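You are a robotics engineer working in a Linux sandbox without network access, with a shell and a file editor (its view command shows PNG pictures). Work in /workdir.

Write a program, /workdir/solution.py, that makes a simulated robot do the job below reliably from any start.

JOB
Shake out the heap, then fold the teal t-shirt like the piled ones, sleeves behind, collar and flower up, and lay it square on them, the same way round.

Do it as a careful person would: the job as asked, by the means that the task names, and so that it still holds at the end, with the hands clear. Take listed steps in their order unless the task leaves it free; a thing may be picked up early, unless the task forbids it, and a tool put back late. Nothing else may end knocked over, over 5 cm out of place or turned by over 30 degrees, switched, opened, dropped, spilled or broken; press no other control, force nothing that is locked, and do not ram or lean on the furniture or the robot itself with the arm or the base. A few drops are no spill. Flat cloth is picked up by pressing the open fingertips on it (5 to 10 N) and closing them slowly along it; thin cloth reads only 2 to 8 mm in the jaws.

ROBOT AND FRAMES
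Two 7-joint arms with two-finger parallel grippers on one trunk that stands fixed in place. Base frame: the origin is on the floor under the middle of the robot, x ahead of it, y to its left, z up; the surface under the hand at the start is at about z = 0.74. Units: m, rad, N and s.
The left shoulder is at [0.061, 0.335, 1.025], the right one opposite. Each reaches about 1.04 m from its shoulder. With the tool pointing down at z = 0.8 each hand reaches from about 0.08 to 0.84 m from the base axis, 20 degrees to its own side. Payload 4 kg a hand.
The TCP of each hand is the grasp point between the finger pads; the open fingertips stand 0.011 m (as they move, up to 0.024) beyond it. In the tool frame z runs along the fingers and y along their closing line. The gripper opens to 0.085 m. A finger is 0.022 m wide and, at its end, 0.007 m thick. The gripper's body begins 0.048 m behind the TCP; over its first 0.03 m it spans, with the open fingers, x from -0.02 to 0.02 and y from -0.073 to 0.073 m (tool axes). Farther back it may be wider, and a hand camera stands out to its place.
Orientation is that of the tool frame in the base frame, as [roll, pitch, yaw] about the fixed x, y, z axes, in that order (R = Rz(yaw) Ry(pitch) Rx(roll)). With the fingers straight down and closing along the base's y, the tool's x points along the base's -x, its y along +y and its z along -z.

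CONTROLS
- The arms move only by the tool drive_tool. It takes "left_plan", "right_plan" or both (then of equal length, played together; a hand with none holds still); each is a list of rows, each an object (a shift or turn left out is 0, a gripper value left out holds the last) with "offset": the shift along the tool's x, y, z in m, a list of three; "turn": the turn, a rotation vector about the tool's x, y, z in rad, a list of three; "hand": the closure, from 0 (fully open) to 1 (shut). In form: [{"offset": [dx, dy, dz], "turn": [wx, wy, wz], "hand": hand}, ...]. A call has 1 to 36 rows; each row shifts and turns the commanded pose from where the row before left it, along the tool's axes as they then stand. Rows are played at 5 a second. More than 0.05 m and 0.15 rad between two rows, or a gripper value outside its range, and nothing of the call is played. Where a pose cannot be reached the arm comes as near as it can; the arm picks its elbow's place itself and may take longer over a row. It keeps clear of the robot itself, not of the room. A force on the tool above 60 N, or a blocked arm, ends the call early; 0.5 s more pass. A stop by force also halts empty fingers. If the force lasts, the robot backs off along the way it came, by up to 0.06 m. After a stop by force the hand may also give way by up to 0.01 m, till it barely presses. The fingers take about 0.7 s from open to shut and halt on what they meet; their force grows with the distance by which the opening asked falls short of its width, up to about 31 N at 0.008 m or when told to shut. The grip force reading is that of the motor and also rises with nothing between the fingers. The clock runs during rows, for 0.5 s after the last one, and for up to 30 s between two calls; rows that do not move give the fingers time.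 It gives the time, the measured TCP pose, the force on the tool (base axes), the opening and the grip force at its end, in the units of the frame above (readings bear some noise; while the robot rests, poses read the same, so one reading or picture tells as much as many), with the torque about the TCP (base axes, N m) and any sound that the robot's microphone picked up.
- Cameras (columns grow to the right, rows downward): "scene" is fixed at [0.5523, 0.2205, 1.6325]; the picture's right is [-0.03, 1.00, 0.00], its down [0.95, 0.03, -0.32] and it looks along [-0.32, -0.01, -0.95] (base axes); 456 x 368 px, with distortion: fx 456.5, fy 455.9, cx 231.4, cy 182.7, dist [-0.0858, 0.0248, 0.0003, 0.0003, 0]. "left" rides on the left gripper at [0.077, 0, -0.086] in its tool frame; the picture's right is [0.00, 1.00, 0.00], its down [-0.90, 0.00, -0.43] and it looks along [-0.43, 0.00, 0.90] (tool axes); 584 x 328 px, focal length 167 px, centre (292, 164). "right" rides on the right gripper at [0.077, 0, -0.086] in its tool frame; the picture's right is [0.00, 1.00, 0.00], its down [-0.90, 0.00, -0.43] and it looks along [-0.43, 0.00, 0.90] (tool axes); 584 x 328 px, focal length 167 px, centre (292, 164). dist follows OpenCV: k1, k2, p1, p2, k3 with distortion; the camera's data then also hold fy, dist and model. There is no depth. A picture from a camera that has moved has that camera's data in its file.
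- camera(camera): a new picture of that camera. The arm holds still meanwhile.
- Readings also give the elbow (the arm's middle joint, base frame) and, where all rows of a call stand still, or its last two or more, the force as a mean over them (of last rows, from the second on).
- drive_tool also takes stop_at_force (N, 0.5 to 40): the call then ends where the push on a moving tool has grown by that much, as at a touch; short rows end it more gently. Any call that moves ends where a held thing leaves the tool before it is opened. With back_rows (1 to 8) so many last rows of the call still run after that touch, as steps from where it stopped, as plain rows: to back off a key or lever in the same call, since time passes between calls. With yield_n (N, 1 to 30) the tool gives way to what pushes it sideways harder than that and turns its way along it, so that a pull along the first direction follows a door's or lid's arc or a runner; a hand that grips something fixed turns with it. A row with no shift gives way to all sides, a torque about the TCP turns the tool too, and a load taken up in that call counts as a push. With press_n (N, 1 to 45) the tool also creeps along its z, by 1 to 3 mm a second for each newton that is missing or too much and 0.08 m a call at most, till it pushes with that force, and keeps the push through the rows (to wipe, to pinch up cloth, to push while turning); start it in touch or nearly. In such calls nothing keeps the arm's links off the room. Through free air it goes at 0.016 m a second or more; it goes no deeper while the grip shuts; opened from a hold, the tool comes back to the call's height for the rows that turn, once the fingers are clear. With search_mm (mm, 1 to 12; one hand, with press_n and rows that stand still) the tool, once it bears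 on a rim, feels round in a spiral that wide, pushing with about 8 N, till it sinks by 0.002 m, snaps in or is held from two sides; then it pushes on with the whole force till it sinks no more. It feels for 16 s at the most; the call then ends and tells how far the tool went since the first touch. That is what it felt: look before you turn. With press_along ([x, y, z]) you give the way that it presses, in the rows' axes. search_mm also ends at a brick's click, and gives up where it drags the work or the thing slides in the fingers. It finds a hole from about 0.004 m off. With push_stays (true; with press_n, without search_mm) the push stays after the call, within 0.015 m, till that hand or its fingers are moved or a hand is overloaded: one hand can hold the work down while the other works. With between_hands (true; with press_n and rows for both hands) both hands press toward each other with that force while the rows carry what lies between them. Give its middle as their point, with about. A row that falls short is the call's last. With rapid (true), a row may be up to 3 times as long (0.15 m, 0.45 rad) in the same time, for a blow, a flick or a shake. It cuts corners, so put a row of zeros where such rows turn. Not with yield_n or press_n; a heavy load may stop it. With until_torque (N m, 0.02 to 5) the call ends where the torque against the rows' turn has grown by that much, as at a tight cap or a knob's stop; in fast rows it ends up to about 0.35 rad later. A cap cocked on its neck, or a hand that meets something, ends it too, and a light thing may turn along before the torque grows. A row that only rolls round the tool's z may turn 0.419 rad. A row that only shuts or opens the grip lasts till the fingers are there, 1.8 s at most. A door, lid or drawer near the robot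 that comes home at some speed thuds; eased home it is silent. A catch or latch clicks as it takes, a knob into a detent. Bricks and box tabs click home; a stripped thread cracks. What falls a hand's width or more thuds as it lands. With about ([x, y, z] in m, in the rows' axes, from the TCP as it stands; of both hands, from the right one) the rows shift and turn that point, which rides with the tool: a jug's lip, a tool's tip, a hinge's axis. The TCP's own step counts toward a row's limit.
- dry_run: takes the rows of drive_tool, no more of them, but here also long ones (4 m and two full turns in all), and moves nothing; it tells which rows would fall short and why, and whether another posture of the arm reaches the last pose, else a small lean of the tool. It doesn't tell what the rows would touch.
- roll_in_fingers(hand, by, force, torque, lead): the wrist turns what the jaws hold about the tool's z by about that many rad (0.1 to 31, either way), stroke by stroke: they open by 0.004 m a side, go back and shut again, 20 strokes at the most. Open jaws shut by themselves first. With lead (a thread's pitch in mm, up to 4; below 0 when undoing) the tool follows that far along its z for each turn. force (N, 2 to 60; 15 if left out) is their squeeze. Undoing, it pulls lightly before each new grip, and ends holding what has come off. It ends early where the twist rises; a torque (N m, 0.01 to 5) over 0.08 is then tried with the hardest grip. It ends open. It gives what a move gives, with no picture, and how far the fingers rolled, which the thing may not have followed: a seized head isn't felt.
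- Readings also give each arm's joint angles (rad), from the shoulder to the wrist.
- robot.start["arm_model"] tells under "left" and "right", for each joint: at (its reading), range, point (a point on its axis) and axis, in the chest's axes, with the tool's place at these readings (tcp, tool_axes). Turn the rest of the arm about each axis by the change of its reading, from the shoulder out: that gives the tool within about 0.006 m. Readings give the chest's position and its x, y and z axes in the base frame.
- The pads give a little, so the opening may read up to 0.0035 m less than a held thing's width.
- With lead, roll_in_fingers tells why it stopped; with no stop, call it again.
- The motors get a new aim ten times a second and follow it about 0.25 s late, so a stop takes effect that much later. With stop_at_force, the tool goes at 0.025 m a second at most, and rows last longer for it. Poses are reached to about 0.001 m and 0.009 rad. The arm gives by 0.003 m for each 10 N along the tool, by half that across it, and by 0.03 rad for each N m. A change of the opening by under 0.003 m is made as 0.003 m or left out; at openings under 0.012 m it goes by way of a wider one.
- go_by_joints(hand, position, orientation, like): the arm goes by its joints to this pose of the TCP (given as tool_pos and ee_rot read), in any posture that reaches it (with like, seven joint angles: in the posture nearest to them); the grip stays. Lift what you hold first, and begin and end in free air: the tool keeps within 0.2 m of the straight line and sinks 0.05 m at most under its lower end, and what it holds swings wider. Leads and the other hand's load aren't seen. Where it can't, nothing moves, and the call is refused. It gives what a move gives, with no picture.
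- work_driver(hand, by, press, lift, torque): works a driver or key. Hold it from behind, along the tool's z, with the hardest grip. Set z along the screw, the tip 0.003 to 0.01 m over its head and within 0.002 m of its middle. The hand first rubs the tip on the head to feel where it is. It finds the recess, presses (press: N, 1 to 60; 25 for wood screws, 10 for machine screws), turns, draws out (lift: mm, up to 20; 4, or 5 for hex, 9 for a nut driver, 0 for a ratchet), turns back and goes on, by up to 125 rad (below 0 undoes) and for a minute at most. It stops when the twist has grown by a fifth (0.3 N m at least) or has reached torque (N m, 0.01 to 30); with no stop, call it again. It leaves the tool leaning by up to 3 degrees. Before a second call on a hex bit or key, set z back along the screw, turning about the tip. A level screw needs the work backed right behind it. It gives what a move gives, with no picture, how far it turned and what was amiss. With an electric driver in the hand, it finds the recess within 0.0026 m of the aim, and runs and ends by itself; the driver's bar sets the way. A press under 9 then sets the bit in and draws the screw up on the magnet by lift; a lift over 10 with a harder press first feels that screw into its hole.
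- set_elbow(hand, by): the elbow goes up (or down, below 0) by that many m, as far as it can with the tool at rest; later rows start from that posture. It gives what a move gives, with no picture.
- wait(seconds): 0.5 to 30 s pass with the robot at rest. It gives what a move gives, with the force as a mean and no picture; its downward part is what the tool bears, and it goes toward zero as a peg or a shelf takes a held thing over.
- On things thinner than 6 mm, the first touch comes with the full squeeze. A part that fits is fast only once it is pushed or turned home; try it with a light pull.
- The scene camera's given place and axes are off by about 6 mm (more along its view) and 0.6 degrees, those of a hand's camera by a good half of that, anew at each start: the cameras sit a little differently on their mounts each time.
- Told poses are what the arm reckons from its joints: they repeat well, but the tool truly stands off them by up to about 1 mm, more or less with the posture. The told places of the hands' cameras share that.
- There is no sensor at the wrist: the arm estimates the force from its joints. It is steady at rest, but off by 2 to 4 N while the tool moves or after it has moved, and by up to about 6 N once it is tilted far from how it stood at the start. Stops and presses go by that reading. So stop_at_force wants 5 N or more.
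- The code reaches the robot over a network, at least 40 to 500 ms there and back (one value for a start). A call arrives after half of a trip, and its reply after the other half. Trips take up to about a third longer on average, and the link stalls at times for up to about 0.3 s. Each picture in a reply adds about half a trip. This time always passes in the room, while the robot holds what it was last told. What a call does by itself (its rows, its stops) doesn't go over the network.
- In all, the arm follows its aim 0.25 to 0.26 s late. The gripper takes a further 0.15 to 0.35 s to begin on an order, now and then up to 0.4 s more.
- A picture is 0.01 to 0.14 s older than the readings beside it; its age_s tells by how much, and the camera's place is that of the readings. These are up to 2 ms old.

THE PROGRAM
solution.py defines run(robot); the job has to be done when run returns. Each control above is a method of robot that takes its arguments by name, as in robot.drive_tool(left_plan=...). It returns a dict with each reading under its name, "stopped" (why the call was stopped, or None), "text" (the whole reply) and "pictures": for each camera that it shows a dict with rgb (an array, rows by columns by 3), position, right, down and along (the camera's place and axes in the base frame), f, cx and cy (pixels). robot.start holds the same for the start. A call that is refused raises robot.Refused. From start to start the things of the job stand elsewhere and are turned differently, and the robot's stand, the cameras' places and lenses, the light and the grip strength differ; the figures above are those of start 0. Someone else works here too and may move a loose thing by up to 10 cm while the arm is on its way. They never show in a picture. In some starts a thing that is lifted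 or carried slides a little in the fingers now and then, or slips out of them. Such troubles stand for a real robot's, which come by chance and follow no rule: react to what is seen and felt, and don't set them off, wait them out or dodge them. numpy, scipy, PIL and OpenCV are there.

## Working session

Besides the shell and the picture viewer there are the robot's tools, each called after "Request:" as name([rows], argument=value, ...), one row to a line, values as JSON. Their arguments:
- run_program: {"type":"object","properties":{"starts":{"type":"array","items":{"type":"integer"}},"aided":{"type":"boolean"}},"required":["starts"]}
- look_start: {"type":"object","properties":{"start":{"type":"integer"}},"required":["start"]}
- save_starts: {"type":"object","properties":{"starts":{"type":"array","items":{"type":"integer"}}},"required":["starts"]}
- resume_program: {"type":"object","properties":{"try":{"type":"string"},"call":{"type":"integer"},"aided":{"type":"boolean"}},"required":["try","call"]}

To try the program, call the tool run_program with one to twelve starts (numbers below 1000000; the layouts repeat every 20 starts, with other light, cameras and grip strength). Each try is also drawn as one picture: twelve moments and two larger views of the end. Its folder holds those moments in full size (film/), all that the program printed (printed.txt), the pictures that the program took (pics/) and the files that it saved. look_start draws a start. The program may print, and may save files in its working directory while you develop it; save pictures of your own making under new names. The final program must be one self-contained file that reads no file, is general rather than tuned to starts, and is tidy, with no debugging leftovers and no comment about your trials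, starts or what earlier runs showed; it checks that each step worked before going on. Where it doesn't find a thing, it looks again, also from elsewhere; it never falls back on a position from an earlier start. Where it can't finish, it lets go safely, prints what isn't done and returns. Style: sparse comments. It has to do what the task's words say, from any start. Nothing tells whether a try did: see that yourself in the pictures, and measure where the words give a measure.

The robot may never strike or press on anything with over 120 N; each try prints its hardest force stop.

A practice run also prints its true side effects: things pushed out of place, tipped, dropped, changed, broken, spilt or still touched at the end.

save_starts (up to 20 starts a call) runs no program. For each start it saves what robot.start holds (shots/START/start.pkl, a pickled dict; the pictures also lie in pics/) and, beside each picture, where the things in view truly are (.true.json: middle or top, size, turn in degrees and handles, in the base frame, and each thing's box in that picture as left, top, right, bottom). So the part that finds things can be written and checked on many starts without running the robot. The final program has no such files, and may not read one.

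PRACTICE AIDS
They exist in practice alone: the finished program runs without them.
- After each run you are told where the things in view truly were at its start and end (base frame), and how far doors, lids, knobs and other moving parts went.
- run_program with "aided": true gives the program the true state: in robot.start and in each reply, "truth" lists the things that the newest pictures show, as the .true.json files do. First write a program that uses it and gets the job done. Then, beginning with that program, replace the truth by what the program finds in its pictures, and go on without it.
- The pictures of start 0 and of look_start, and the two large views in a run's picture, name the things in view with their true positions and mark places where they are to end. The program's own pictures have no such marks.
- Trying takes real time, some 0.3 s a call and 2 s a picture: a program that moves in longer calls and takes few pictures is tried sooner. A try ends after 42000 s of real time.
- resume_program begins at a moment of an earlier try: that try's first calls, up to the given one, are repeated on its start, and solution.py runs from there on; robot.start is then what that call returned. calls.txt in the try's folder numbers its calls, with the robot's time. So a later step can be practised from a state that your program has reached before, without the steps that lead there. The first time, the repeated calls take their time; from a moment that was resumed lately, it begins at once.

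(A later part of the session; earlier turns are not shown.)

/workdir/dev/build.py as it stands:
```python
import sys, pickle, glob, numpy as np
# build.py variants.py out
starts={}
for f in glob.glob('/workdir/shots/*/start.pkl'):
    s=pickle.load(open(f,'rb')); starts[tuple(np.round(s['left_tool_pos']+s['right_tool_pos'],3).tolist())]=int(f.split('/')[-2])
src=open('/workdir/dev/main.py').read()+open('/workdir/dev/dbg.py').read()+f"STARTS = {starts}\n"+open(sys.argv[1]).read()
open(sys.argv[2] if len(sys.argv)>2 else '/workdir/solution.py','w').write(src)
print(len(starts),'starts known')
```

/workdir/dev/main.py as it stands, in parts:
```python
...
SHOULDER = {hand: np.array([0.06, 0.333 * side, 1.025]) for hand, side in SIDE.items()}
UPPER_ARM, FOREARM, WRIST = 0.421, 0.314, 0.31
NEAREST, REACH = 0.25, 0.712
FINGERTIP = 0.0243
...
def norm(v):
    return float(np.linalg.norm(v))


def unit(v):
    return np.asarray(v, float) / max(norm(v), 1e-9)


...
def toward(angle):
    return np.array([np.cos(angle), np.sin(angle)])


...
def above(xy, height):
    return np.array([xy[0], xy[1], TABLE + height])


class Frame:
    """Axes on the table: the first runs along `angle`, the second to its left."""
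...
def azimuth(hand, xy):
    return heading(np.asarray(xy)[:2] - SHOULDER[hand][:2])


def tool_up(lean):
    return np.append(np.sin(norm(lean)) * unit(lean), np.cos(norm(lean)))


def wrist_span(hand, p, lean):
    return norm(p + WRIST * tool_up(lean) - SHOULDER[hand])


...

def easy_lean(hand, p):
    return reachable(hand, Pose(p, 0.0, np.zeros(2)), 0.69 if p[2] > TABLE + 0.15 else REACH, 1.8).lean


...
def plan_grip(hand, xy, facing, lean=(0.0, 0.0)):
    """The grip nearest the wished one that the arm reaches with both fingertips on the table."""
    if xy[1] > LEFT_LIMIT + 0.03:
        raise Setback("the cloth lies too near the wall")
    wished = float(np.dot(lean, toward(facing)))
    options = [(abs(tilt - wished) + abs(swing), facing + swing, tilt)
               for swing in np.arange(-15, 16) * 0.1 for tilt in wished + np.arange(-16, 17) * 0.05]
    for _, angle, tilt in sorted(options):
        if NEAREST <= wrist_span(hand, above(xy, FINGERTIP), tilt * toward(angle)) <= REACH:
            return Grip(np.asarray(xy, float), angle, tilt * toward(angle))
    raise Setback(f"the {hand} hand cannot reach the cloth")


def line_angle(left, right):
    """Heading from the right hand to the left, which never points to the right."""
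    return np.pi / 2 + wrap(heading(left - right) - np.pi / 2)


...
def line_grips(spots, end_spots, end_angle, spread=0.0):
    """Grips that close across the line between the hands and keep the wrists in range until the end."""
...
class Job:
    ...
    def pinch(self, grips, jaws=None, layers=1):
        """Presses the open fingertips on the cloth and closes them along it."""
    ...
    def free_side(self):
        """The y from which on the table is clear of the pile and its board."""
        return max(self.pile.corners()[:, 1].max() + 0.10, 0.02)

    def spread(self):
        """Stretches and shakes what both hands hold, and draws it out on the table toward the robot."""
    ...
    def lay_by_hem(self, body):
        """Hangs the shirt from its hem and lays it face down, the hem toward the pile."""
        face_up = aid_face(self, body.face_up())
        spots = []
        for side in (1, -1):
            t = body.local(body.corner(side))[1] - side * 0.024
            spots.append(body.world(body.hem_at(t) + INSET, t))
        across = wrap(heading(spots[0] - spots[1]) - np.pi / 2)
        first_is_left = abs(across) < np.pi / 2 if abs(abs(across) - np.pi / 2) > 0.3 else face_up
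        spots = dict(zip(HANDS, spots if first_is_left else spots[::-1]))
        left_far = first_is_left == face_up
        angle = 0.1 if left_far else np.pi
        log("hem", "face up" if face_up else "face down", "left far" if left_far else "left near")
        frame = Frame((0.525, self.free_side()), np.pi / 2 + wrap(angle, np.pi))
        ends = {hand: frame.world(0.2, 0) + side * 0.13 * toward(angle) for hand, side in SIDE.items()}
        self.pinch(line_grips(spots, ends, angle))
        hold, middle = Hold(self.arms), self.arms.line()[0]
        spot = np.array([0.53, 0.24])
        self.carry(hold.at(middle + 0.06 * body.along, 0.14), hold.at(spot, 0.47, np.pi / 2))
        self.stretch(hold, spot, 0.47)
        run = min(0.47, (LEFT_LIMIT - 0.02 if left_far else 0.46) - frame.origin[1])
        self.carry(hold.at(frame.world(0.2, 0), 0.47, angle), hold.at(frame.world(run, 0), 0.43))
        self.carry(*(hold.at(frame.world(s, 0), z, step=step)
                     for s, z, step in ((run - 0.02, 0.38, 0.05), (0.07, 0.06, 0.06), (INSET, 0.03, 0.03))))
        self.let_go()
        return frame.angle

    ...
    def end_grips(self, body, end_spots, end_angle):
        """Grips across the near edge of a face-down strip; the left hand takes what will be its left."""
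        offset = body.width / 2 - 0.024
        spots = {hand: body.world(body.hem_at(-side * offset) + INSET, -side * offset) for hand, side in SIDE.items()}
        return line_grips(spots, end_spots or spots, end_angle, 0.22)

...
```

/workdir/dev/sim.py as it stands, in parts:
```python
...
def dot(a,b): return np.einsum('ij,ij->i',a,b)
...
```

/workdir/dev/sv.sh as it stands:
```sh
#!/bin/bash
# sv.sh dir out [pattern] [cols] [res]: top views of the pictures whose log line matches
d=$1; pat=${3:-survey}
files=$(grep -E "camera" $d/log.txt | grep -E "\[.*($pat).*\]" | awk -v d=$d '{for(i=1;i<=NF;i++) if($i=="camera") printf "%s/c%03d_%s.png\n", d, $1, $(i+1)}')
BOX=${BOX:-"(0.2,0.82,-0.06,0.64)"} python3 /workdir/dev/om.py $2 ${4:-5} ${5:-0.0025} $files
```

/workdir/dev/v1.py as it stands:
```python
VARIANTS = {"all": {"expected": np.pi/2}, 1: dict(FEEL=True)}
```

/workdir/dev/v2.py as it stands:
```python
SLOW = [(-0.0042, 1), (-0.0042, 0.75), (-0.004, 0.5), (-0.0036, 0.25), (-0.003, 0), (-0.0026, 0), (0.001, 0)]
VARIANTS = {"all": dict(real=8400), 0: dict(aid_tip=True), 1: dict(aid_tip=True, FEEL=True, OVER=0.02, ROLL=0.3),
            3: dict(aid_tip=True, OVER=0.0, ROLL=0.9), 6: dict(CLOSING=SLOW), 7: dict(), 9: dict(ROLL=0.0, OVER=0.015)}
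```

```bash
cd /workdir; grep -v camera /tmp/sim/start0/log.txt | sed -n 19,42p | cut -c1-200; echo; grep -v camera /tmp/sim/start1/log.txt | sed -n 19,48p | cut -c1-200
```

```text
# body 0.987 0.3 0.394 85.5 [0.507, 0.106] False
# side -1 {left: [0.286, -0.213], right: [0.022, -0.133]} {left: [-0.251, 0.02], right: [-0.092, 0.007]}
14 t=19.1 rt=1 [fold/fold_side/pinch] drive_tool left_plan=7 right_plan=7 rapid=True
      l p=[0.741, 0.374, 0.874] err=[0, 0, 0],0.00 F=[0.0, 0.0, 0.0] w=0.0459 g=0.1 q=[0.0, 1.1, 0.4, 0.6, -0.3, 1.5, -1.3] e=[0.43, 0.33, 1.22]
      r p=[0.64, 0.113, 0.876] err=[0, 0, 0],0.00 F=[0.0, 0.0, 0.0] w=0.0459 g=0.1 q=[0.6, 1.1, -0.1, 0.6, -0.0, 1.3, 0.9] e=[0.38, -0.13, 1.21]
# drift left [0.004, 0.002] 0.013
# drift right [0.008, -0.0] 0.008
17 t=22.7 rt=2 [fold/fold_side/pinch] drive_tool left_plan=8 right_plan=8
      l p=[0.745, 0.376, 0.765] err=[0, 0, 0],0.00 F=[-1.3, -0.0, 0.2] w=0.0045 g=0.1 q=[0.0, 1.2, 0.3, 0.7, -0.3, 1.2, -1.3] e=[0.45, 0.32, 1.18]
      r p=[0.648, 0.114, 0.767] err=[0, 0, 0],0.00 F=[-0.7, 0.5, -0.0] w=0.0045 g=0.1 q=[0.6, 1.3, -0.1, 0.5, -0.0, 1.2, 0.9] e=[0.4, -0.12, 1.15]
20 t=26.4 rt=3 [fold/fold_side/fold_over] drive_tool left_plan=12 right_plan=12
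      l p=[0.494, 0.396, 0.782] err=[0, 0, 0],0.00 F=[0.5, -0.4, -0.3] w=0.0045 g=0.1 q=[-0.8, 0.8, -0.7, 2.4, -0.4, -0.6, -0.7] e=[0.27, 0.55, 1.31]
      r p=[0.557, 0.124, 0.782] err=[0, 0, 0],0.00 F=[-0.0, 0.3, -0.1] w=0.0045 g=0.1 q=[1.2, 1.0, 0.5, 1.6, 0.2, 0.2, 0.3] e=[0.19, -0.01, 1.26]
23 t=28.7 rt=4 [fold_side/fold_over/let_go] drive_tool left_plan=3 right_plan=3
      l p=[0.46, 0.398, 0.832] err=[0, 0, 0],0.00 F=[0.0, 0.0, 0.0] w=0.0299 g=0.1 q=[-0.9, 0.6, -0.7, 2.5, -0.4, -0.4, -0.7] e=[0.2, 0.52, 1.37]
      r p=[0.523, 0.118, 0.831] err=[0, 0, 0],0.00 F=[0.0, 0.0, 0.0] w=0.0299 g=0.1 q=[1.3, 0.8, 0.5, 1.6, 0.2, 0.3, 0.3] e=[0.16, -0.03, 1.3]
24 t=31.1 rt=4 [fold/survey] drive_tool left_plan=8 right_plan=8 rapid=True
      l p=[0.465, 0.29, 1.165] err=[0, 0, 0],0.00 F=[0.0, 0.0, 0.0] w=0.085 g=0.1 q=[-0.3, 0.2, -0.5, 1.3, 0.1, 1.6, -0.2] e=[0.13, 0.36, 1.44]
      r p=[0.44, -0.08, 1.04] err=[0, 0, 0],0.00 F=[0.0, 0.0, 0.0] w=0.085 g=0.1 q=[1.0, 0.3, 0.6, 1.6, -0.2, 1.2, -0.1] e=[0.13, -0.22, 1.43]
25 t=35.1 rt=4 [fold/survey/go_by_joints] go_by_joints hand=left
      l p=[0.465, 0.29, 1.165] F=[0.0, 0.0, 0.0] w=0.085 g=0.1 q=[0.2, 0.2, 0.1, 1.3, -0.0, 1.6, -0.1] e=[0.13, 0.36, 1.44]
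# after side 0.977 0.223 0.389 87.0 [0.487, 0.108]
# side 1 {left: [0.289, 0.171], right: [0.021, 0.099]} {left: [0.209, -0.011], right: [0.064, -0.003]}
27 t=37.5 rt=4 [fold/fold_side/pinch] drive_tool left_plan=7 right_plan=7 rapid=True

# body 0.994 0.297 0.391 87.0 [0.52, 0.104] True
# hem face up left far
14 t=19.5 rt=1 [lay_by_hem/pinch] drive_tool left_plan=12 right_plan=12 rapid=True
      l p=[0.401, 0.126, 0.874] err=[0, 0, 0],0.00 F=[0.0, 0.0, 0.0] w=0.0459 g=0.1 q=[0.5, 0.4, -0.1, 1.9, 0.1, 0.8, -0.6] e=[0.22, 0.26, 1.41]
      r p=[0.64, 0.114, 0.876] err=[0, 0, 0],0.00 F=[0.0, 0.0, 0.0] w=0.0459 g=0.1 q=[0.6, 1.1, -0.4, 0.6, 0.5, 1.4, 2.3] e=[0.38, -0.12, 1.2]
# drift left [-0.002, -0.004] 0.019
# drift right [-0.004, -0.002] 0.014
17 t=21.8 rt=1 [lay_by_hem/pinch] drive_tool left_plan=5 right_plan=5
      l p=[0.399, 0.122, 0.766] err=[0, 0, 0],0.00 F=[0.0, 0.0, 0.0] w=0.0459 g=0.1 q=[0.5, 0.7, -0.1, 2.0, 0.1, 0.5, -0.6] e=[0.29, 0.21, 1.36]
      r p=[0.636, 0.112, 0.768] err=[0, 0, 0],0.00 F=[0.0, 0.0, 0.0] w=0.0459 g=0.1 q=[0.6, 1.2, -0.4, 0.7, 0.5, 1.2, 2.2] e=[0.39, -0.11, 1.16]
18 t=24.4 rt=2 [lay_by_hem/pinch] drive_tool left_plan=6 right_plan=6 press_n=7
      l p=[0.399, 0.122, 0.762] err=[0, 0, -4],0.00 F=[0.9, 1.2, 7.1] w=0.0045 g=0.1 q=[0.5, 0.7, -0.1, 2.0, 0.1, 0.5, -0.6] e=[0.29, 0.21, 1.35]
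      r p=[0.636, 0.112, 0.763] err=[1, 0, -4],0.00 F=[-1.0, 1.0, 7.0] w=0.0045 g=0.1 q=[0.6, 1.2, -0.4, 0.7, 0.5, 1.2, 2.2] e=[0.39, -0.11, 1.16]
21 t=27.5 rt=3 [lay_by_hem] drive_tool left_plan=9 right_plan=9 rapid=True
      l p=[0.53, 0.359, 1.21] err=[0, 0, 0],0.00 F=[-0.0, -1.1, -1.8] w=0.0045 g=0.1 q=[-0.2, 0.4, -0.2, 0.9, 0.1, 1.8, 1.6] e=[0.2, 0.36, 1.42]
      r p=[0.53, 0.121, 1.21] err=[0, 0, 0],0.00 F=[0.1, 1.2, -2.1] w=0.0045 g=0.1 q=[0.7, 0.5, -0.3, 0.7, 0.2, 1.4, 0.7] e=[0.23, -0.2, 1.39]
24 t=29.7 rt=4 [lay_by_hem/stretch] drive_tool left_plan=30 right_plan=30 stop_at_force=5 STOP the force on the tool changed by as much as was asked
      l p=[0.53, 0.377, 1.21] err=[0, -131, 0],0.03 F=[-0.0, -6.3, -1.6] w=0.0045 g=0.1 q=[-0.2, 0.4, -0.2, 0.9, 0.1, 1.8, 1.6] e=[0.2, 0.37, 1.42]
      r p=[0.53, 0.103, 1.21] err=[0, 131, 0],0.21 F=[0.0, 6.2, -2.4] w=0.0045 g=0.1 q=[0.6, 0.5, -0.3, 0.7, 0.2, 1.4, 0.8] e=[0.23, -0.21, 1.39]
# stretched 0.237 0.256
25 t=32.7 rt=5 [lay_by_hem] drive_tool left_plan=11 right_plan=11 rapid=True
      l p=[0.609, 0.52, 1.17] err=[0, 0, 0],0.00 F=[-3.8, -0.4, -1.7] w=0.0045 g=0.1 q=[-0.6, 0.7, -0.9, 0.7, 0.6, 1.7, 3.1] e=[0.26, 0.49, 1.36]
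      r p=[0.354, 0.495, 1.17] err=[0, 0, 0],0.00 F=[3.8, 0.3, -2.4] w=0.0045 g=0.1 q=[1.2, 0.8, -0.0, 0.8, 0.0, 0.6, -1.1] e=[0.17, -0.05, 1.32]
28 t=36.6 rt=7 [lay_by_hem] drive_tool left_plan=13 right_plan=13 rapid=True
      l p=[0.651, 0.104, 0.77] err=[0, 0, 0],0.00 F=[-3.8, 1.1, 0.1] w=0.0045 g=0.1 q=[0.1, 1.2, -0.8, 1.0, 0.8, 1.2, 2.3] e=[0.45, 0.31, 1.19]
      r p=[0.396, 0.078, 0.77] err=[0, 0, 0],0.00 F=[3.5, 1.3, -0.4] w=0.0045 g=0.1 q=[0.8, 0.8, -0.1, 1.5, 0.1, 0.8, -0.8] e=[0.27, -0.1, 1.31]
31 t=39.0 rt=7 [lay_by_hem/let_go] drive_tool left_plan=3 right_plan=3
      l p=[0.651, 0.104, 0.83] err=[0, 0, 0],0.00 F=[0.0, 0.0, 0.0] w=0.0359 g=0.1 q=[0.1, 1.1, -0.8, 1.0, 0.7, 1.3, 2.3] e=[0.43, 0.32, 1.22]
      r p=[0.396, 0.078, 0.83] err=[0, 0, 0],0.00 F=[0.0, 0.0, 0.0] w=0.0359 g=0.1 q=[0.8, 0.7, -0.1, 1.5, 0.1, 0.9, -0.8] e=[0.25, -0.12, 1.34]
32 t=42.5 rt=7 [survey] drive_tool left_plan=14 right_plan=14 rapid=True
```

```bash
cd /workdir/dev; python3 - <<'E'
s=open('main.py').read()
def rep(a,b,n=1):
    global s
    assert s.count(a)>=1,a
    assert n!=1 or s.count(a)==1,(a,s.count(a))
    s=s.replace(a,b)
a=s.index('def wrist_span('); b=s.index('def easy_lean(')
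s=s[:a]+'''def stance(hand, p, lean):
    """The wrist's distance from the shoulder, and how far the tool bends down from the forearm."""
    way = p + WRIST * tool_up(lean) - SHOULDER[hand]
    span = norm(way)
    cosine = (FOREARM ** 2 + span ** 2 - UPPER_ARM ** 2) / (2 * FOREARM * span)
    slope = np.arcsin(way[2] / span) - np.arccos(np.clip(cosine, -1, 1))
    return span, slope + np.pi / 2 + np.dot(lean, unit(way[:2]))


def too_far(hand, p, lean, reach=REACH, most_bend=1.95):
    span, bend = stance(hand, p, lean)
    return span > reach or bend > most_bend


def too_near(hand, p, lean):
    span, bend = stance(hand, p, lean)
    return span < NEAREST or bend < 0.12


def reachable(hand, pose, *limits):
    """The pose, leaning as little more as the arm needs to get there."""
    lean, nudge = np.asarray(pose.lean, float), 0.02 * toward(azimuth(hand, pose.p))
    while too_far(hand, pose.p, lean, *limits) and norm(lean - nudge) < 1.6:
        lean = lean - nudge
    while too_near(hand, pose.p, lean) and norm(lean + nudge) < 1.6:
        lean = lean + nudge
    return pose._replace(lean=lean)


'''+s[b:]
rep('''        if NEAREST <= wrist_span(hand, above(xy, FINGERTIP), tilt * toward(angle)) <= REACH:
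''','''        if not any(test(hand, above(xy, FINGERTIP), tilt * toward(angle)) for test in (too_far, too_near)):
''')
rep('''        frame = Frame((0.525, self.free_side())''','''        if abs(line_angle(spots["left"], spots["right"]) - angle) > 2.3:
            self.pinch(line_grips(spots, spots, np.pi / 2))
            self.spread()
            self.chord = None
            return 0.0
        frame = Frame((0.53, self.free_side())''')
rep("offset = body.width / 2 - 0.024","offset = max(body.width / 2 - 0.022, 0.063)")
open('main.py','w').write(s)
E
python3 build.py v1.py /tmp/sol.py; (INIT=flat SOL=/tmp/sol.py timeout 550 python3 sim.py 0 2 > /tmp/o0.txt 2>&1 & INIT=flat SOL=/tmp/sol.py timeout 550 python3 sim.py 1 > /tmp/o1.txt 2>&1; wait); cat /tmp/o0.txt /tmp/o1.txt; grep '^#' /tmp/sim/start0/log.txt /tmp/sim/start1/log.txt -h | grep -v drift | cut -c1-200; grep -A2 fold_over /tmp/sim/start0/log.txt | grep '^   ' | cut -c1-170
```

```text
20 starts known
  joints right 0 [ 0.59  0.28  0.    1.55  0.01  1.2  -0.29]
  joints left 4 [ 0.15  0.15  0.06  1.32 -0.    1.57 -0.09]
  WARN t=48.5 hands near 0.12
  WARN t=52.1 hands near 0.11
seed 0 t=84 awake=28 real=20 edges(mm) near -12 far -29 right -12 left -3 top 38 neck [0.066 0.017]
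  joints right 0 [ 0.59  0.28  0.    1.55  0.01  1.2  -0.29]
  joints left 4 [ 0.15  0.15  0.06  1.32 -0.    1.57 -0.09]
  WARN t=52.5 hands near 0.12
seed 2 t=85 awake=28 real=21 edges(mm) near -15 far -39 right 15 left 8 top 38 neck [0.066 0.001]
  joints right 0 [ 0.59  0.28  0.    1.55  0.01  1.2  -0.29]
  joints left 4 [ 0.15  0.15  0.06  1.32 -0.    1.57 -0.09]
  WARN t=24.5 hands near 0.12
  joints left 62 [ 0.15  0.15  0.06  1.32 -0.    1.57 -0.09]
  WARN t=91.8 hands near 0.09
  WARN t=98.7 hands near 0.10
  WARN t=98.9 hands near 0.11
  WARN t=121.6 left q2 0.0 at [0.4 0.3 1. ]
  WARN t=121.8 left q2 -0.0 at [0.4 0.3 1.1]
  WARN t=122.2 left q2 0.0 at [0.4 0.3 1.2]
  joints left 239 [ 0.15  0.15  0.06  1.32 -0.    1.57 -0.09]
Not done: the shirt could not be laid flat
seed 1 t=271 awake=131 real=65 edges(mm) near 132 far 63 right -246 left 481 top -22 neck [-0.117  0.521]
# options 0 {'expected': 1.5707963267948966}
# pile [0.45, -0.262] -17.816 0.232 0.183 0.05
# body 0.987 0.3 0.394 85.5 [0.507, 0.106] False
# side -1 {left: [0.286, -0.213], right: [0.022, -0.133]} {left: [-0.251, 0.02], right: [-0.092, 0.007]}
# after side 0.977 0.223 0.389 87.0 [0.487, 0.108]
# side 1 {left: [0.289, 0.171], right: [0.021, 0.099]} {left: [0.209, -0.011], right: [0.064, -0.003]}
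# after side 0.946 0.166 0.387 85.5 [0.499, 0.109]
# after hem 0.959 0.167 0.179 85.5 [0.511, 0.306]
# options 1 {'expected': 1.5707963267948966, 'FEEL': True}
# pile [0.436, -0.144] -15.154 0.232 0.183 0.049
# body 0.994 0.297 0.391 87.0 [0.52, 0.104] True
# hem face up left far
# stretched 0.221 0.255
# body 0.958 0.29 0.387 -2.5 [0.281, 0.189] True
# hem face up left far
# stretched 0.221 0.236
# body 0.97 0.26 0.35 95.23 [0.533, 0.082] False
# hem face down left far
# stretched 0.203 0.208
# body 0.898 0.253 0.369 107.23 [0.556, 0.043] False
# hem face down left far
# stretched 0.162 0.169
# body 0.902 0.238 0.368 101.23 [0.55, 0.069] False
# stretched 0.357 0.41
# body 0.84 0.371 0.24 201.0 [0.478, 0.291] True
# stretched 0.358 0.389
# body 0.988 0.295 0.296 182.0 [0.579, 0.268] False
# hem face down left far
# stretched 0.247 0.262
# body 0.96 0.282 0.389 95.23 [0.541, 0.066] True
# hem face up left far
# stretched 0.224 0.263
# body 0.987 0.294 0.389 2.0 [0.279, 0.188] True
# hem face up left far
# stretched 0.241 0.26
# body 0.878 0.289 0.366 90.23 [0.521, 0.07] False
# hem face down left far
# stretched 0.237 0.249
# NOT DONE the shirt could not be laid flat
      l p=[0.494, 0.396, 0.782] err=[0, 0, 0],0.00 F=[0.2, -0.5, -0.2] w=0.0045 g=0.1 q=[-0.4, 0.6, -0.1, 2.1, -0.6, 0.2, -0.7] e=[0.29, 0.42, 1.37]
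      r p=[0.557, 0.124, 0.782] err=[0, 0, 0],0.00 F=[-0.0, 0.3, -0.1] w=0.0045 g=0.1 q=[1.2, 1.0, 0.5, 1.6, 0.2, 0.2, 0.3] e=[0.19, -0.01, 1.26]
      l p=[0.478, 0.401, 0.84] err=[0, 0, 0],0.00 F=[0.0, 0.0, 0.0] w=0.0299 g=0.1 q=[-0.3, 0.4, -0.0, 2.1, -0.5, 0.3, -0.7] e=[0.23, 0.39, 1.4]
      r p=[0.523, 0.118, 0.831] err=[0, 0, 0],0.00 F=[0.0, 0.0, 0.0] w=0.0299 g=0.1 q=[1.3, 0.8, 0.5, 1.6, 0.2, 0.3, 0.3] e=[0.16, -0.03, 1.3]
      l p=[0.54, 0.395, 0.782] err=[0, 0, 0],0.00 F=[-0.5, -0.5, -0.2] w=0.0045 g=0.1 q=[-0.0, 1.2, 0.2, 0.9, -0.1, 1.6, -1.3] e=[0.45, 0.34, 1.19]
      r p=[0.457, 0.131, 0.782] err=[0, 0, 0],0.00 F=[-0.0, 0.6, -0.3] w=0.0045 g=0.1 q=[0.7, 1.3, -0.0, 0.6, -0.4, 1.7, 0.9] e=[0.39, -0.09, 1.14]
      l p=[0.574, 0.393, 0.832] err=[0, 0, 0],0.00 F=[0.0, 0.0, 0.0] w=0.0299 g=0.1 q=[-0.0, 1.2, 0.2, 0.7, -0.1, 1.9, -1.4] e=[0.45, 0.34, 1.18]
      r p=[0.488, 0.126, 0.833] err=[0, 0, 0],0.00 F=[0.0, 0.0, 0.0] w=0.0299 g=0.1 q=[0.6, 1.2, -0.0, 0.6, -0.4, 1.6, 0.9] e=[0.39, -0.11, 1.17]
      l p=[0.587, 0.39, 0.782] err=[0, 0, 0],0.00 F=[-0.8, -0.4, 1.2] w=0.0045 g=0.1 q=[-0.2, 1.0, -0.2, 1.2, 0.2, 1.2, 0.1] e=[0.4, 0.39, 1.27]
      r p=[0.465, 0.399, 0.782] err=[0, 0, 0],0.00 F=[0.2, -0.1, -0.1] w=0.0045 g=0.1 q=[1.2, 1.3, 0.4, 0.6, -0.2, 0.9, -1.2] e=[0.2, 0.05, 1.13]
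      l p=[0.6, 0.389, 0.841] err=[0, 0, 0],0.00 F=[0.0, 0.0, 0.0] w=0.0299 g=0.1 q=[-0.2, 0.9, -0.2, 1.1, 0.2, 1.3, 0.1] e=[0.39, 0.39, 1.28]
      r p=[0.443, 0.383, 0.836] err=[0, 0, 0],0.00 F=[0.0, 0.0, 0.0] w=0.0299 g=0.1 q=[1.3, 1.2, 0.4, 0.7, -0.2, 0.9, -1.2] e=[0.17, 0.04, 1.19]
```

```bash
cd /workdir/dev; python3 build.py v2.py
```

```text
20 starts known
```

Request:
run_program(starts=[0,1,3,6,7,9], aided=true)

```text
start 0: the program ran to its end; ended at 402 s after 188 calls; force stops 0; side effects: fair tee is still touched; picture: runs/008_start0/film.png
truly, at the start (base frame, m): teal t-shirt middle [0.435, 0.339, 0.775], its own corners (two of the hem, then the upper outer ends) [[0.442, 0.383, 0.741], [0.462, 0.333, 0.742], [0.445, 0.223, 0.741], [0.377, 0.379, 0.741]], the middle of its top edge [0.434, 0.309, 0.797], 18% lying open; folded teal t-shirt middle [0.442, -0.136, 0.78], turned -109.0 degrees; folded teal t-shirt middle [0.436, -0.142, 0.759], turned -111.0 degrees; pile board middle [0.439, -0.14, 0.744], turned -110.0 degrees
truly, at the end (base frame, m): teal t-shirt middle [0.504, 0.348, 0.754], its own corners (two of the hem, then the upper outer ends) [[0.502, 0.435, 0.771], [0.449, 0.418, 0.77], [0.475, 0.371, 0.765], [0.525, 0.388, 0.756]], the middle of its top edge [0.509, 0.455, 0.742], 22% lying open; folded teal t-shirt middle [0.442, -0.136, 0.78], turned -109.0 degrees; pile board middle [0.439, -0.14, 0.744], turned -110.0 degrees; folded teal t-shirt middle [0.436, -0.142, 0.759], turned -111.0 degrees
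truly, parts that move: stock room door turns from 0 (shut) to 100 (open) degrees: 92 at the start, 92 to 92 on the way, 92 at the end
time cap

start 1: the program ran to its end; ended at 317 s after 172 calls; force stops 0; side effects: none; picture: runs/008_start1/film.png
truly, at the start (base frame, m): teal t-shirt middle [0.435, 0.313, 0.775], its own corners (two of the hem, then the upper outer ends) [[0.428, 0.269, 0.741], [0.408, 0.319, 0.742], [0.426, 0.428, 0.741], [0.493, 0.273, 0.741]], the middle of its top edge [0.436, 0.342, 0.797], 18% lying open; folded teal t-shirt middle [0.42, -0.247, 0.78], turned -99.0 degrees; folded teal t-shirt middle [0.417, -0.26, 0.759], turned -102.0 degrees; pile board middle [0.418, -0.252, 0.744], turned -101.0 degrees
truly, at the end (base frame, m): teal t-shirt middle [0.42, -0.239, 0.806], its own corners (two of the hem, then the upper outer ends) [[0.529, -0.24, 0.792], [0.514, -0.336, 0.798], [0.453, -0.223, 0.818], [0.472, -0.268, 0.802]], the middle of its top edge [0.524, -0.259, 0.795], 25% lying open; folded teal t-shirt middle [0.42, -0.247, 0.78], turned -99.0 degrees; folded teal t-shirt middle [0.417, -0.26, 0.759], turned -102.0 degrees; pile board middle [0.418, -0.252, 0.744], turned -101.0 degrees
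truly, parts that move: stock room door turns from 0 (shut) to 100 (open) degrees: 92 at the start, 92 to 92 on the way, 92 at the end; stock room door lever turns from 0 (shut) to 40 (open) degrees: -0 at the start, -0 to -0 on the way, -0 at the end

start 3: the program ran to its end; ended at 376 s after 165 calls; force stops 0; side effects: none; picture: runs/008_start3/film.png
truly, at the start (base frame, m): teal t-shirt middle [0.438, 0.335, 0.772], its own corners (two of the hem, then the upper outer ends) [[0.359, 0.331, 0.741], [0.431, 0.34, 0.741], [0.487, 0.237, 0.741], [0.383, 0.412, 0.741]], the middle of its top edge [0.522, 0.313, 0.745], 20% lying open; folded teal t-shirt middle [0.42, -0.251, 0.78], turned -93.0 degrees; folded teal t-shirt middle [0.418, -0.263, 0.759], turned -96.0 degrees; pile board middle [0.418, -0.256, 0.744], turned -95.0 degrees
truly, at the end (base frame, m): teal t-shirt middle [0.396, -0.245, 0.806], its own corners (two of the hem, then the upper outer ends) [[0.529, -0.205, 0.802], [0.482, -0.335, 0.802], [0.402, -0.247, 0.812], [0.419, -0.3, 0.819]], the middle of its top edge [0.499, -0.249, 0.798], 26% lying open; folded teal t-shirt middle [0.419, -0.251, 0.78], turned -93.0 degrees; folded teal t-shirt middle [0.418, -0.263, 0.759], turned -96.0 degrees; pile board middle [0.418, -0.256, 0.744], turned -95.0 degrees
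truly, parts that move: stock room door turns from 0 (shut) to 100 (open) degrees: 92 at the start, 92 to 92 on the way, 92 at the end; stock room door lever turns from 0 (shut) to 40 (open) degrees: -0 at the start, -0 to -0 on the way, -0 at the end

start 6: the program ran to its end; ended at 277 s after 146 calls; force stops 0; side effects: none; picture: runs/008_start6/film.png
truly, at the start (base frame, m): teal t-shirt middle [0.435, 0.339, 0.775], its own corners (two of the hem, then the upper outer ends) [[0.442, 0.383, 0.741], [0.462, 0.333, 0.742], [0.445, 0.223, 0.741], [0.377, 0.379, 0.741]], the middle of its top edge [0.434, 0.309, 0.797], 18% lying open; folded teal t-shirt middle [0.467, -0.148, 0.78], turned -107.0 degrees; folded teal t-shirt middle [0.463, -0.155, 0.759], turned -109.0 degrees; pile board middle [0.465, -0.152, 0.744], turned -108.0 degrees
truly, at the end (base frame, m): teal t-shirt middle [0.449, -0.128, 0.805], its own corners (two of the hem, then the upper outer ends) [[0.568, -0.134, 0.8], [0.528, -0.224, 0.799], [0.481, -0.155, 0.804], [0.506, -0.134, 0.807]], the middle of its top edge [0.542, -0.169, 0.803], 26% lying open; folded teal t-shirt middle [0.467, -0.147, 0.78], turned -107.0 degrees; folded teal t-shirt middle [0.462, -0.155, 0.759], turned -109.0 degrees; pile board middle [0.464, -0.152, 0.744], turned -108.0 degrees
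truly, parts that move: stock room door turns from 0 (shut) to 100 (open) degrees: 92 at the start, 92 to 92 on the way, 92 at the end; stock room door lever turns from 0 (shut) to 40 (open) degrees: -0 at the start, -0 to -0 on the way, -0 at the end

start 7: the program ran to its end; ended at 360 s after 166 calls; force stops 0; side effects: none; picture: runs/008_start7/film.png
truly, at the start (base frame, m): teal t-shirt middle [0.432, 0.317, 0.772], its own corners (two of the hem, then the upper outer ends) [[0.511, 0.321, 0.741], [0.439, 0.312, 0.741], [0.383, 0.415, 0.741], [0.487, 0.24, 0.741]], the middle of its top edge [0.348, 0.339, 0.745], 20% lying open; folded teal t-shirt middle [0.422, -0.227, 0.78], turned -88.0 degrees; folded teal t-shirt middle [0.422, -0.235, 0.759], turned -91.0 degrees; pile board middle [0.421, -0.232, 0.744], turned -89.0 degrees
truly, at the end (base frame, m): teal t-shirt middle [0.485, 0.211, 0.75], its own corners (two of the hem, then the upper outer ends) [[0.503, 0.042, 0.754], [0.501, 0.003, 0.758], [0.498, 0.341, 0.762], [0.441, 0.32, 0.756]], the middle of its top edge [0.459, 0.408, 0.742], 44% lying open; folded teal t-shirt middle [0.422, -0.227, 0.78], turned -88.0 degrees; folded teal t-shirt middle [0.422, -0.235, 0.759], turned -91.0 degrees; pile board middle [0.421, -0.232, 0.744], turned -89.0 degrees
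truly, parts that move: stock room door turns from 0 (shut) to 100 (open) degrees: 92 at the start, 92 to 92 on the way, 92 at the end; stock room door lever turns from 0 (shut) to 40 (open) degrees: -0 at the start, -0 to -0 on the way, -0 at the end
time cap

start 9: the program ran to its end; ended at 319 s after 147 calls; force stops 0; side effects: none; picture: runs/008_start9/film.png
truly, at the start (base frame, m): teal t-shirt middle [0.438, 0.335, 0.772], its own corners (two of the hem, then the upper outer ends) [[0.359, 0.331, 0.741], [0.431, 0.34, 0.741], [0.487, 0.237, 0.741], [0.383, 0.412, 0.741]], the middle of its top edge [0.522, 0.313, 0.745], 20% lying open
truly, at the end (base frame, m): teal t-shirt middle [0.41, -0.299, 0.805], its own corners (two of the hem, then the upper outer ends) [[0.539, -0.28, 0.792], [0.519, -0.368, 0.802], [0.451, -0.314, 0.805], [0.423, -0.331, 0.817]], the middle of its top edge [0.514, -0.297, 0.802], 25% lying open; folded teal t-shirt middle [0.425, -0.308, 0.78], turned -97.0 degrees; folded teal t-shirt middle [0.423, -0.322, 0.759], turned -99.0 degrees; pile board middle [0.424, -0.313, 0.744], turned -98.0 degrees
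truly, parts that move: stock room door turns from 0 (shut) to 100 (open) degrees: 92 at the start, 92 to 92 on the way, 92 at the end; stock room door lever turns from 0 (shut) to 40 (open) degrees: -0 at the start, -0 to -0 on the way, -0 at the end
```

```bash
cd /workdir; for n in 0 1 3 6 7 9; do echo == $n; grep -E '^#' runs/008_start$n/log.txt | grep -v drift | cut -c1-170; tail -4 runs/008_start$n/log.txt | grep -E '^[0-9]' | tail -1 | cut -c1-40; done; for n in 0 1 3 6 7 9; do dev/sv.sh runs/008_start$n /tmp/s$n.png survey 6 0.0028; done
```

```text
== 0
# options 0 {'real': 8400, 'aid_tip': True}
# pile [0.444, -0.136] -19.2 0.225 0.188 0.045
# stretched 0.33 0.385
# body 0.844 0.374 0.308 213.0 [0.481, 0.38] True
# stretched 0.357 0.404
# body 0.968 0.309 0.324 185.5 [0.581, 0.291] False
# hem face down left far
# stretched 0.255 0.273
# body 0.968 0.321 0.416 97.23 [0.531, 0.082] True
# hem face up left far
# stretched 0.242 0.277
# setback a move was stopped
# stretched 0.364 0.423
# body 0.978 0.319 0.272 166.5 [0.51, 0.174] True
# hem face up left near
# stretched 0.255 0.287
# body 0.978 0.305 0.391 87.0 [0.527, 0.075] True
# hem face up left far
# stretched 0.233 0.266
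# body 0.977 0.316 0.377 2.0 [0.274, 0.204] True
# hem face up left far
# stretched 0.238 0.251
# body 0.957 0.311 0.422 96.73 [0.525, 0.07] False
# side -1 {left: [0.342, -0.17], right: [0.031, -0.14]} {left: [-0.161, -0.019], right: [-0.101, -0.012]}
# after side 0.96 0.237 0.424 93.73 [0.497, 0.066]
# side 1 {left: [0.342, 0.128], right: [0.022, 0.1]} {left: [0.136, 0.009], right: [0.079, 0.005]}
# after side 0.953 0.173 0.423 94.73 [0.518, 0.068]
# after hem 0.949 0.168 0.202 95.73 [0.508, 0.265]
# ENOUGH
188 t=401.9 rt=8584 [place/pinch] drive_
== 1
# options 1 {'real': 8400, 'aid_tip': True, 'FEEL': True, 'OVER': 0.02, 'ROLL': 0.3}
# pile [0.424, -0.244] -10.029 0.225 0.189 0.045
# stretched 0.36 0.428
# body 0.819 0.323 0.249 148.0 [0.421, 0.113] True
# stretched 0.282 0.485
# body 0.843 0.343 0.278 167.0 [0.543, 0.191] False
# stretched 0.411 0.462
# body 0.988 0.325 0.322 175.0 [0.59, 0.201] False
# hem face down left far
# stretched 0.259 0.268
# body 0.979 0.323 0.428 99.23 [0.535, 0.005] True
# hem face up left far
# stretched 0.248 0.277
# body 0.967 0.321 0.354 1.0 [0.295, 0.13] True
# hem face up left far
# stretched 0.247 0.245
# body 0.973 0.318 0.401 100.23 [0.523, 0.003] False
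# side -1 {left: [0.326, -0.176], right: [0.021, -0.152]} {left: [-0.179, -0.032], right: [-0.133, -0.024]}
# after side 0.957 0.226 0.405 98.23 [0.49, -0.007]
# side 1 {left: [0.313, 0.141], right: [0.021, 0.089]} {left: [0.179, 0.026], right: [0.076, 0.011]}
# after side 0.952 0.167 0.406 99.73 [0.51, -0.003]
# after hem 0.951 0.163 0.198 100.73 [0.481, 0.186]
172 t=316.0 rt=7240 [place] camera left 
== 3
# options 3 {'real': 8400, 'aid_tip': True, 'OVER': 0.0, 'ROLL': 0.9}
# pile [0.418, -0.253] -1.798 0.224 0.187 0.047
# stretched 0.411 0.472
# body 0.727 0.29 0.22 144.5 [0.395, 0.089] True
# stretched 0.278 0.332
# body 0.892 0.369 0.401 157.0 [0.589, 0.069] False
# stretched 0.347 0.437
# body 0.982 0.32 0.29 179.5 [0.543, 0.198] False
# hem face down left far
# stretched 0.259 0.28
# body 0.973 0.321 0.431 97.73 [0.544, 0.008] True
# hem face up left far
# stretched 0.244 0.268
# body 0.981 0.323 0.338 -1.0 [0.279, 0.122] True
# hem face up left far
# stretched 0.257 0.279
# body 0.979 0.32 0.423 99.73 [0.537, 0.005] False
# side -1 {left: [0.316, -0.209], right: [0.022, -0.147]} {left: [-0.227, -0.039], right: [-0.105, -0.018]}
# after side 0.964 0.236 0.423 99.23 [0.512, -0.002]
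# side 1 {left: [0.333, 0.138], right: [0.023, 0.101]} {left: [0.138, 0.022], right: [0.066, 0.011]}
# after side 0.959 0.186 0.425 100.23 [0.525, 0.002]
# after hem 0.952 0.18 0.229 100.23 [0.492, 0.217]
165 t=374.2 rt=8215 [place] camera left 
== 6
# options 6 {'real': 8400, 'CLOSING': [(-0.0042, 1), (-0.0042, 0.75), (-0.004, 0.5), (-0.0036, 0.25), (-0.003, 0), (-0.0026, 0), (0.001, 0)]}
# pile [0.466, -0.143] -18.912 0.225 0.189 0.043
# stretched 0.336 0.464
# body 0.823 0.323 0.251 193.5 [0.5, 0.393] True
# stretched 0.349 0.406
# body 0.972 0.31 0.313 190.0 [0.564, 0.306] False
# hem face down left far
# stretched 0.256 0.282
# body 0.985 0.32 0.426 96.23 [0.53, 0.076] True
# hem face up left far
# stretched 0.244 0.277
# body 0.986 0.319 0.343 2.0 [0.267, 0.203] True
# hem face up left far
# stretched 0.254 0.285
# body 0.988 0.319 0.416 95.73 [0.529, 0.054] False
# side -1 {left: [0.358, -0.167], right: [0.02, -0.144]} {left: [-0.154, -0.015], right: [-0.11, -0.011]}
# after side 0.971 0.235 0.432 95.23 [0.502, 0.05]
# side 1 {left: [0.361, 0.133], right: [0.018, 0.099]} {left: [0.14, 0.013], right: [0.072, 0.007]}
# after side 0.956 0.183 0.436 95.23 [0.518, 0.05]
# after hem 0.952 0.18 0.222 89.23 [0.493, 0.265]
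146 t=276.3 rt=6610 [place] camera left 
== 7
# options 7 {'real': 8400}
# pile [0.419, -0.227] 0.014 0.224 0.188 0.043
# stretched 0.42 0.482
# body 0.904 0.328 0.272 145.5 [0.44, 0.142] True
# hem face up left near
# stretched 0.296 0.325
# body 0.861 0.377 0.345 84.0 [0.534, -0.005] False
# stretched 0.44 0.522
# setback a move was stopped
# stretched 0.383 0.455
# body 0.857 0.407 0.297 206.5 [0.511, 0.338] True
# stretched 0.378 0.438
# body 0.97 0.318 0.336 173.0 [0.604, 0.201] False
# hem face down left far
# stretched 0.263 0.293
# body 0.975 0.33 0.437 96.23 [0.536, 0.004] True
# hem face up left far
# stretched 0.247 0.256
# body 0.985 0.318 0.347 1.0 [0.279, 0.116] True
# hem face up left far
# stretched 0.265 0.272
# body 0.982 0.323 0.413 98.73 [0.534, 0.01] False
# side -1 {left: [0.299, -0.219], right: [0.025, -0.153]} {left: [-0.258, -0.04], right: [-0.126, -0.019]}
# after side 0.956 0.226 0.428 98.73 [0.507, -0.009]
# side 1 {left: [0.331, 0.156], right: [0.023, 0.096]} {left: [0.19, 0.029], right: [0.072, 0.011]}
# ENOUGH
166 t=360.3 rt=8425 [fold_side/fold_over
== 9
# options 9 {'real': 8400, 'ROLL': 0.0, 'OVER': 0.015}
# pile [0.419, -0.304] -6.256 0.223 0.188 0.04
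# stretched 0.419 0.512
# body 0.848 0.342 0.292 194.5 [0.545, 0.298] False
# stretched 0.389 0.454
# body 0.981 0.315 0.323 177.5 [0.599, 0.224] False
# hem face down left far
# stretched 0.266 0.292
# body 0.984 0.318 0.425 96.73 [0.546, 0.021] True
# hem face up left far
# stretched 0.234 0.27
# body 0.984 0.314 0.346 -1.5 [0.282, 0.129] True
# hem face up left far
# stretched 0.266 0.272
# body 0.986 0.314 0.401 98.73 [0.536, 0.021] False
# side -1 {left: [0.29, -0.211], right: [0.024, -0.144]} {left: [-0.247, -0.038], right: [-0.113, -0.017]}
# after side 0.962 0.225 0.407 98.73 [0.51, 0.005]
# side 1 {left: [0.32, 0.14], right: [0.02, 0.097]} {left: [0.162, 0.025], right: [0.077, 0.012]}
# after side 0.931 0.161 0.408 98.23 [0.529, 0.009]
# after hem 0.945 0.158 0.202 101.23 [0.504, 0.215]
147 t=318.4 rt=7189 [place] camera left 
```

View /workdir/runs/008_start1/film.png

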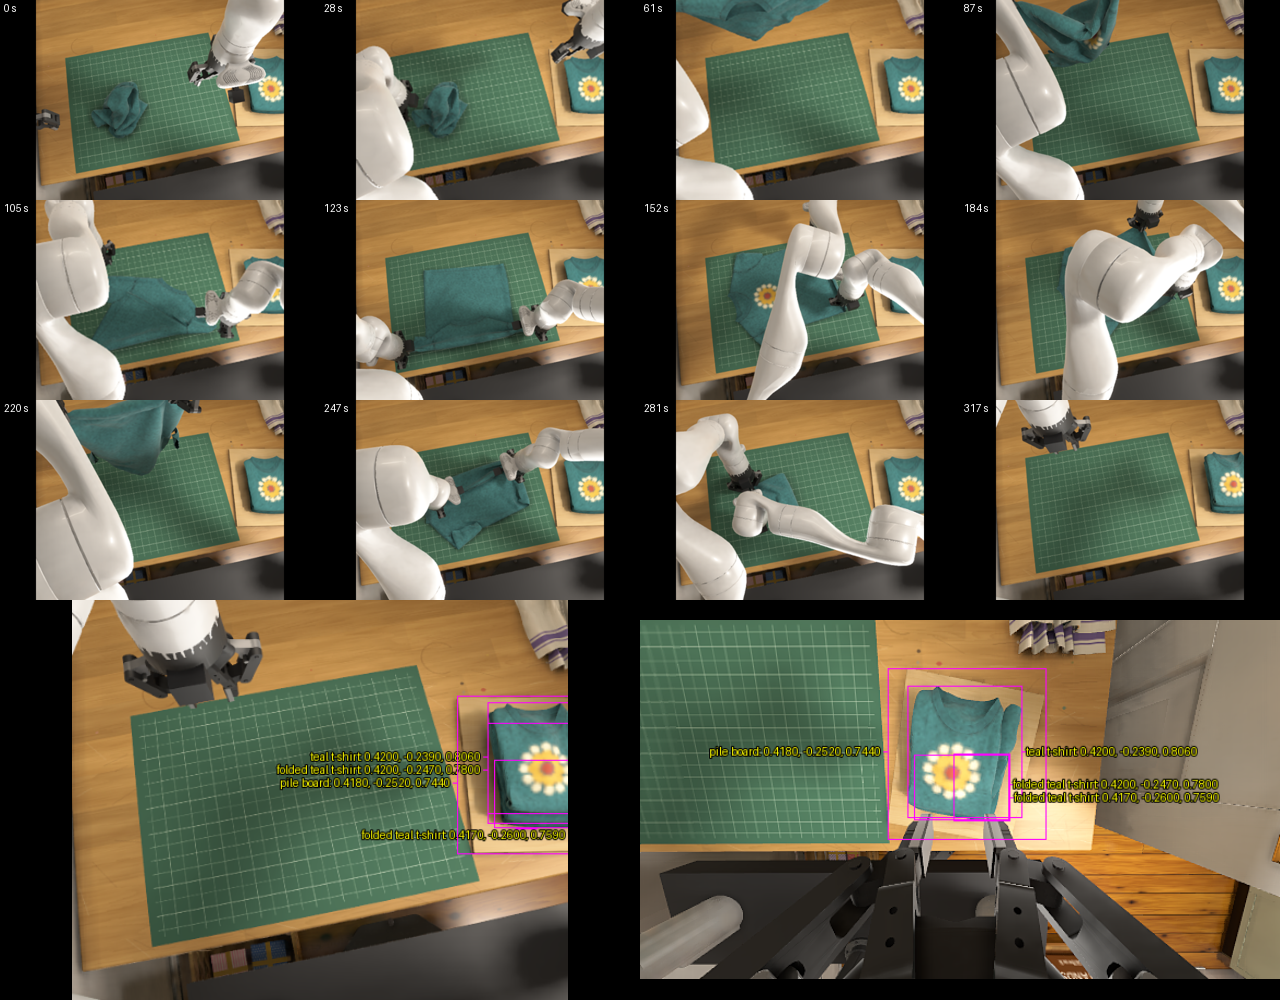

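View /tmp/s1.png

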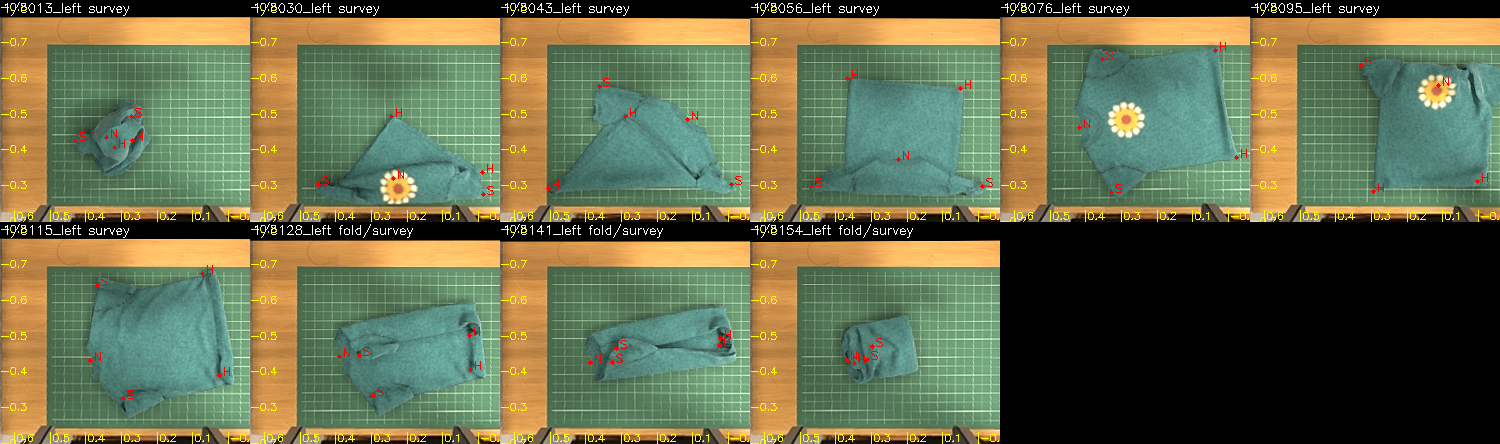

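```bash
cd /workdir; python3 - <<'E'
import cv2,numpy as np
for name,ns in (('a',(0,3)),('b',(6,9)),('c',(7,))):
    cv2.imwrite(f'/tmp/ss{name}.png',np.vstack([cv2.imread(f'/tmp/s{n}.png') for n in ns]))
E
```

```text
(no output)
```

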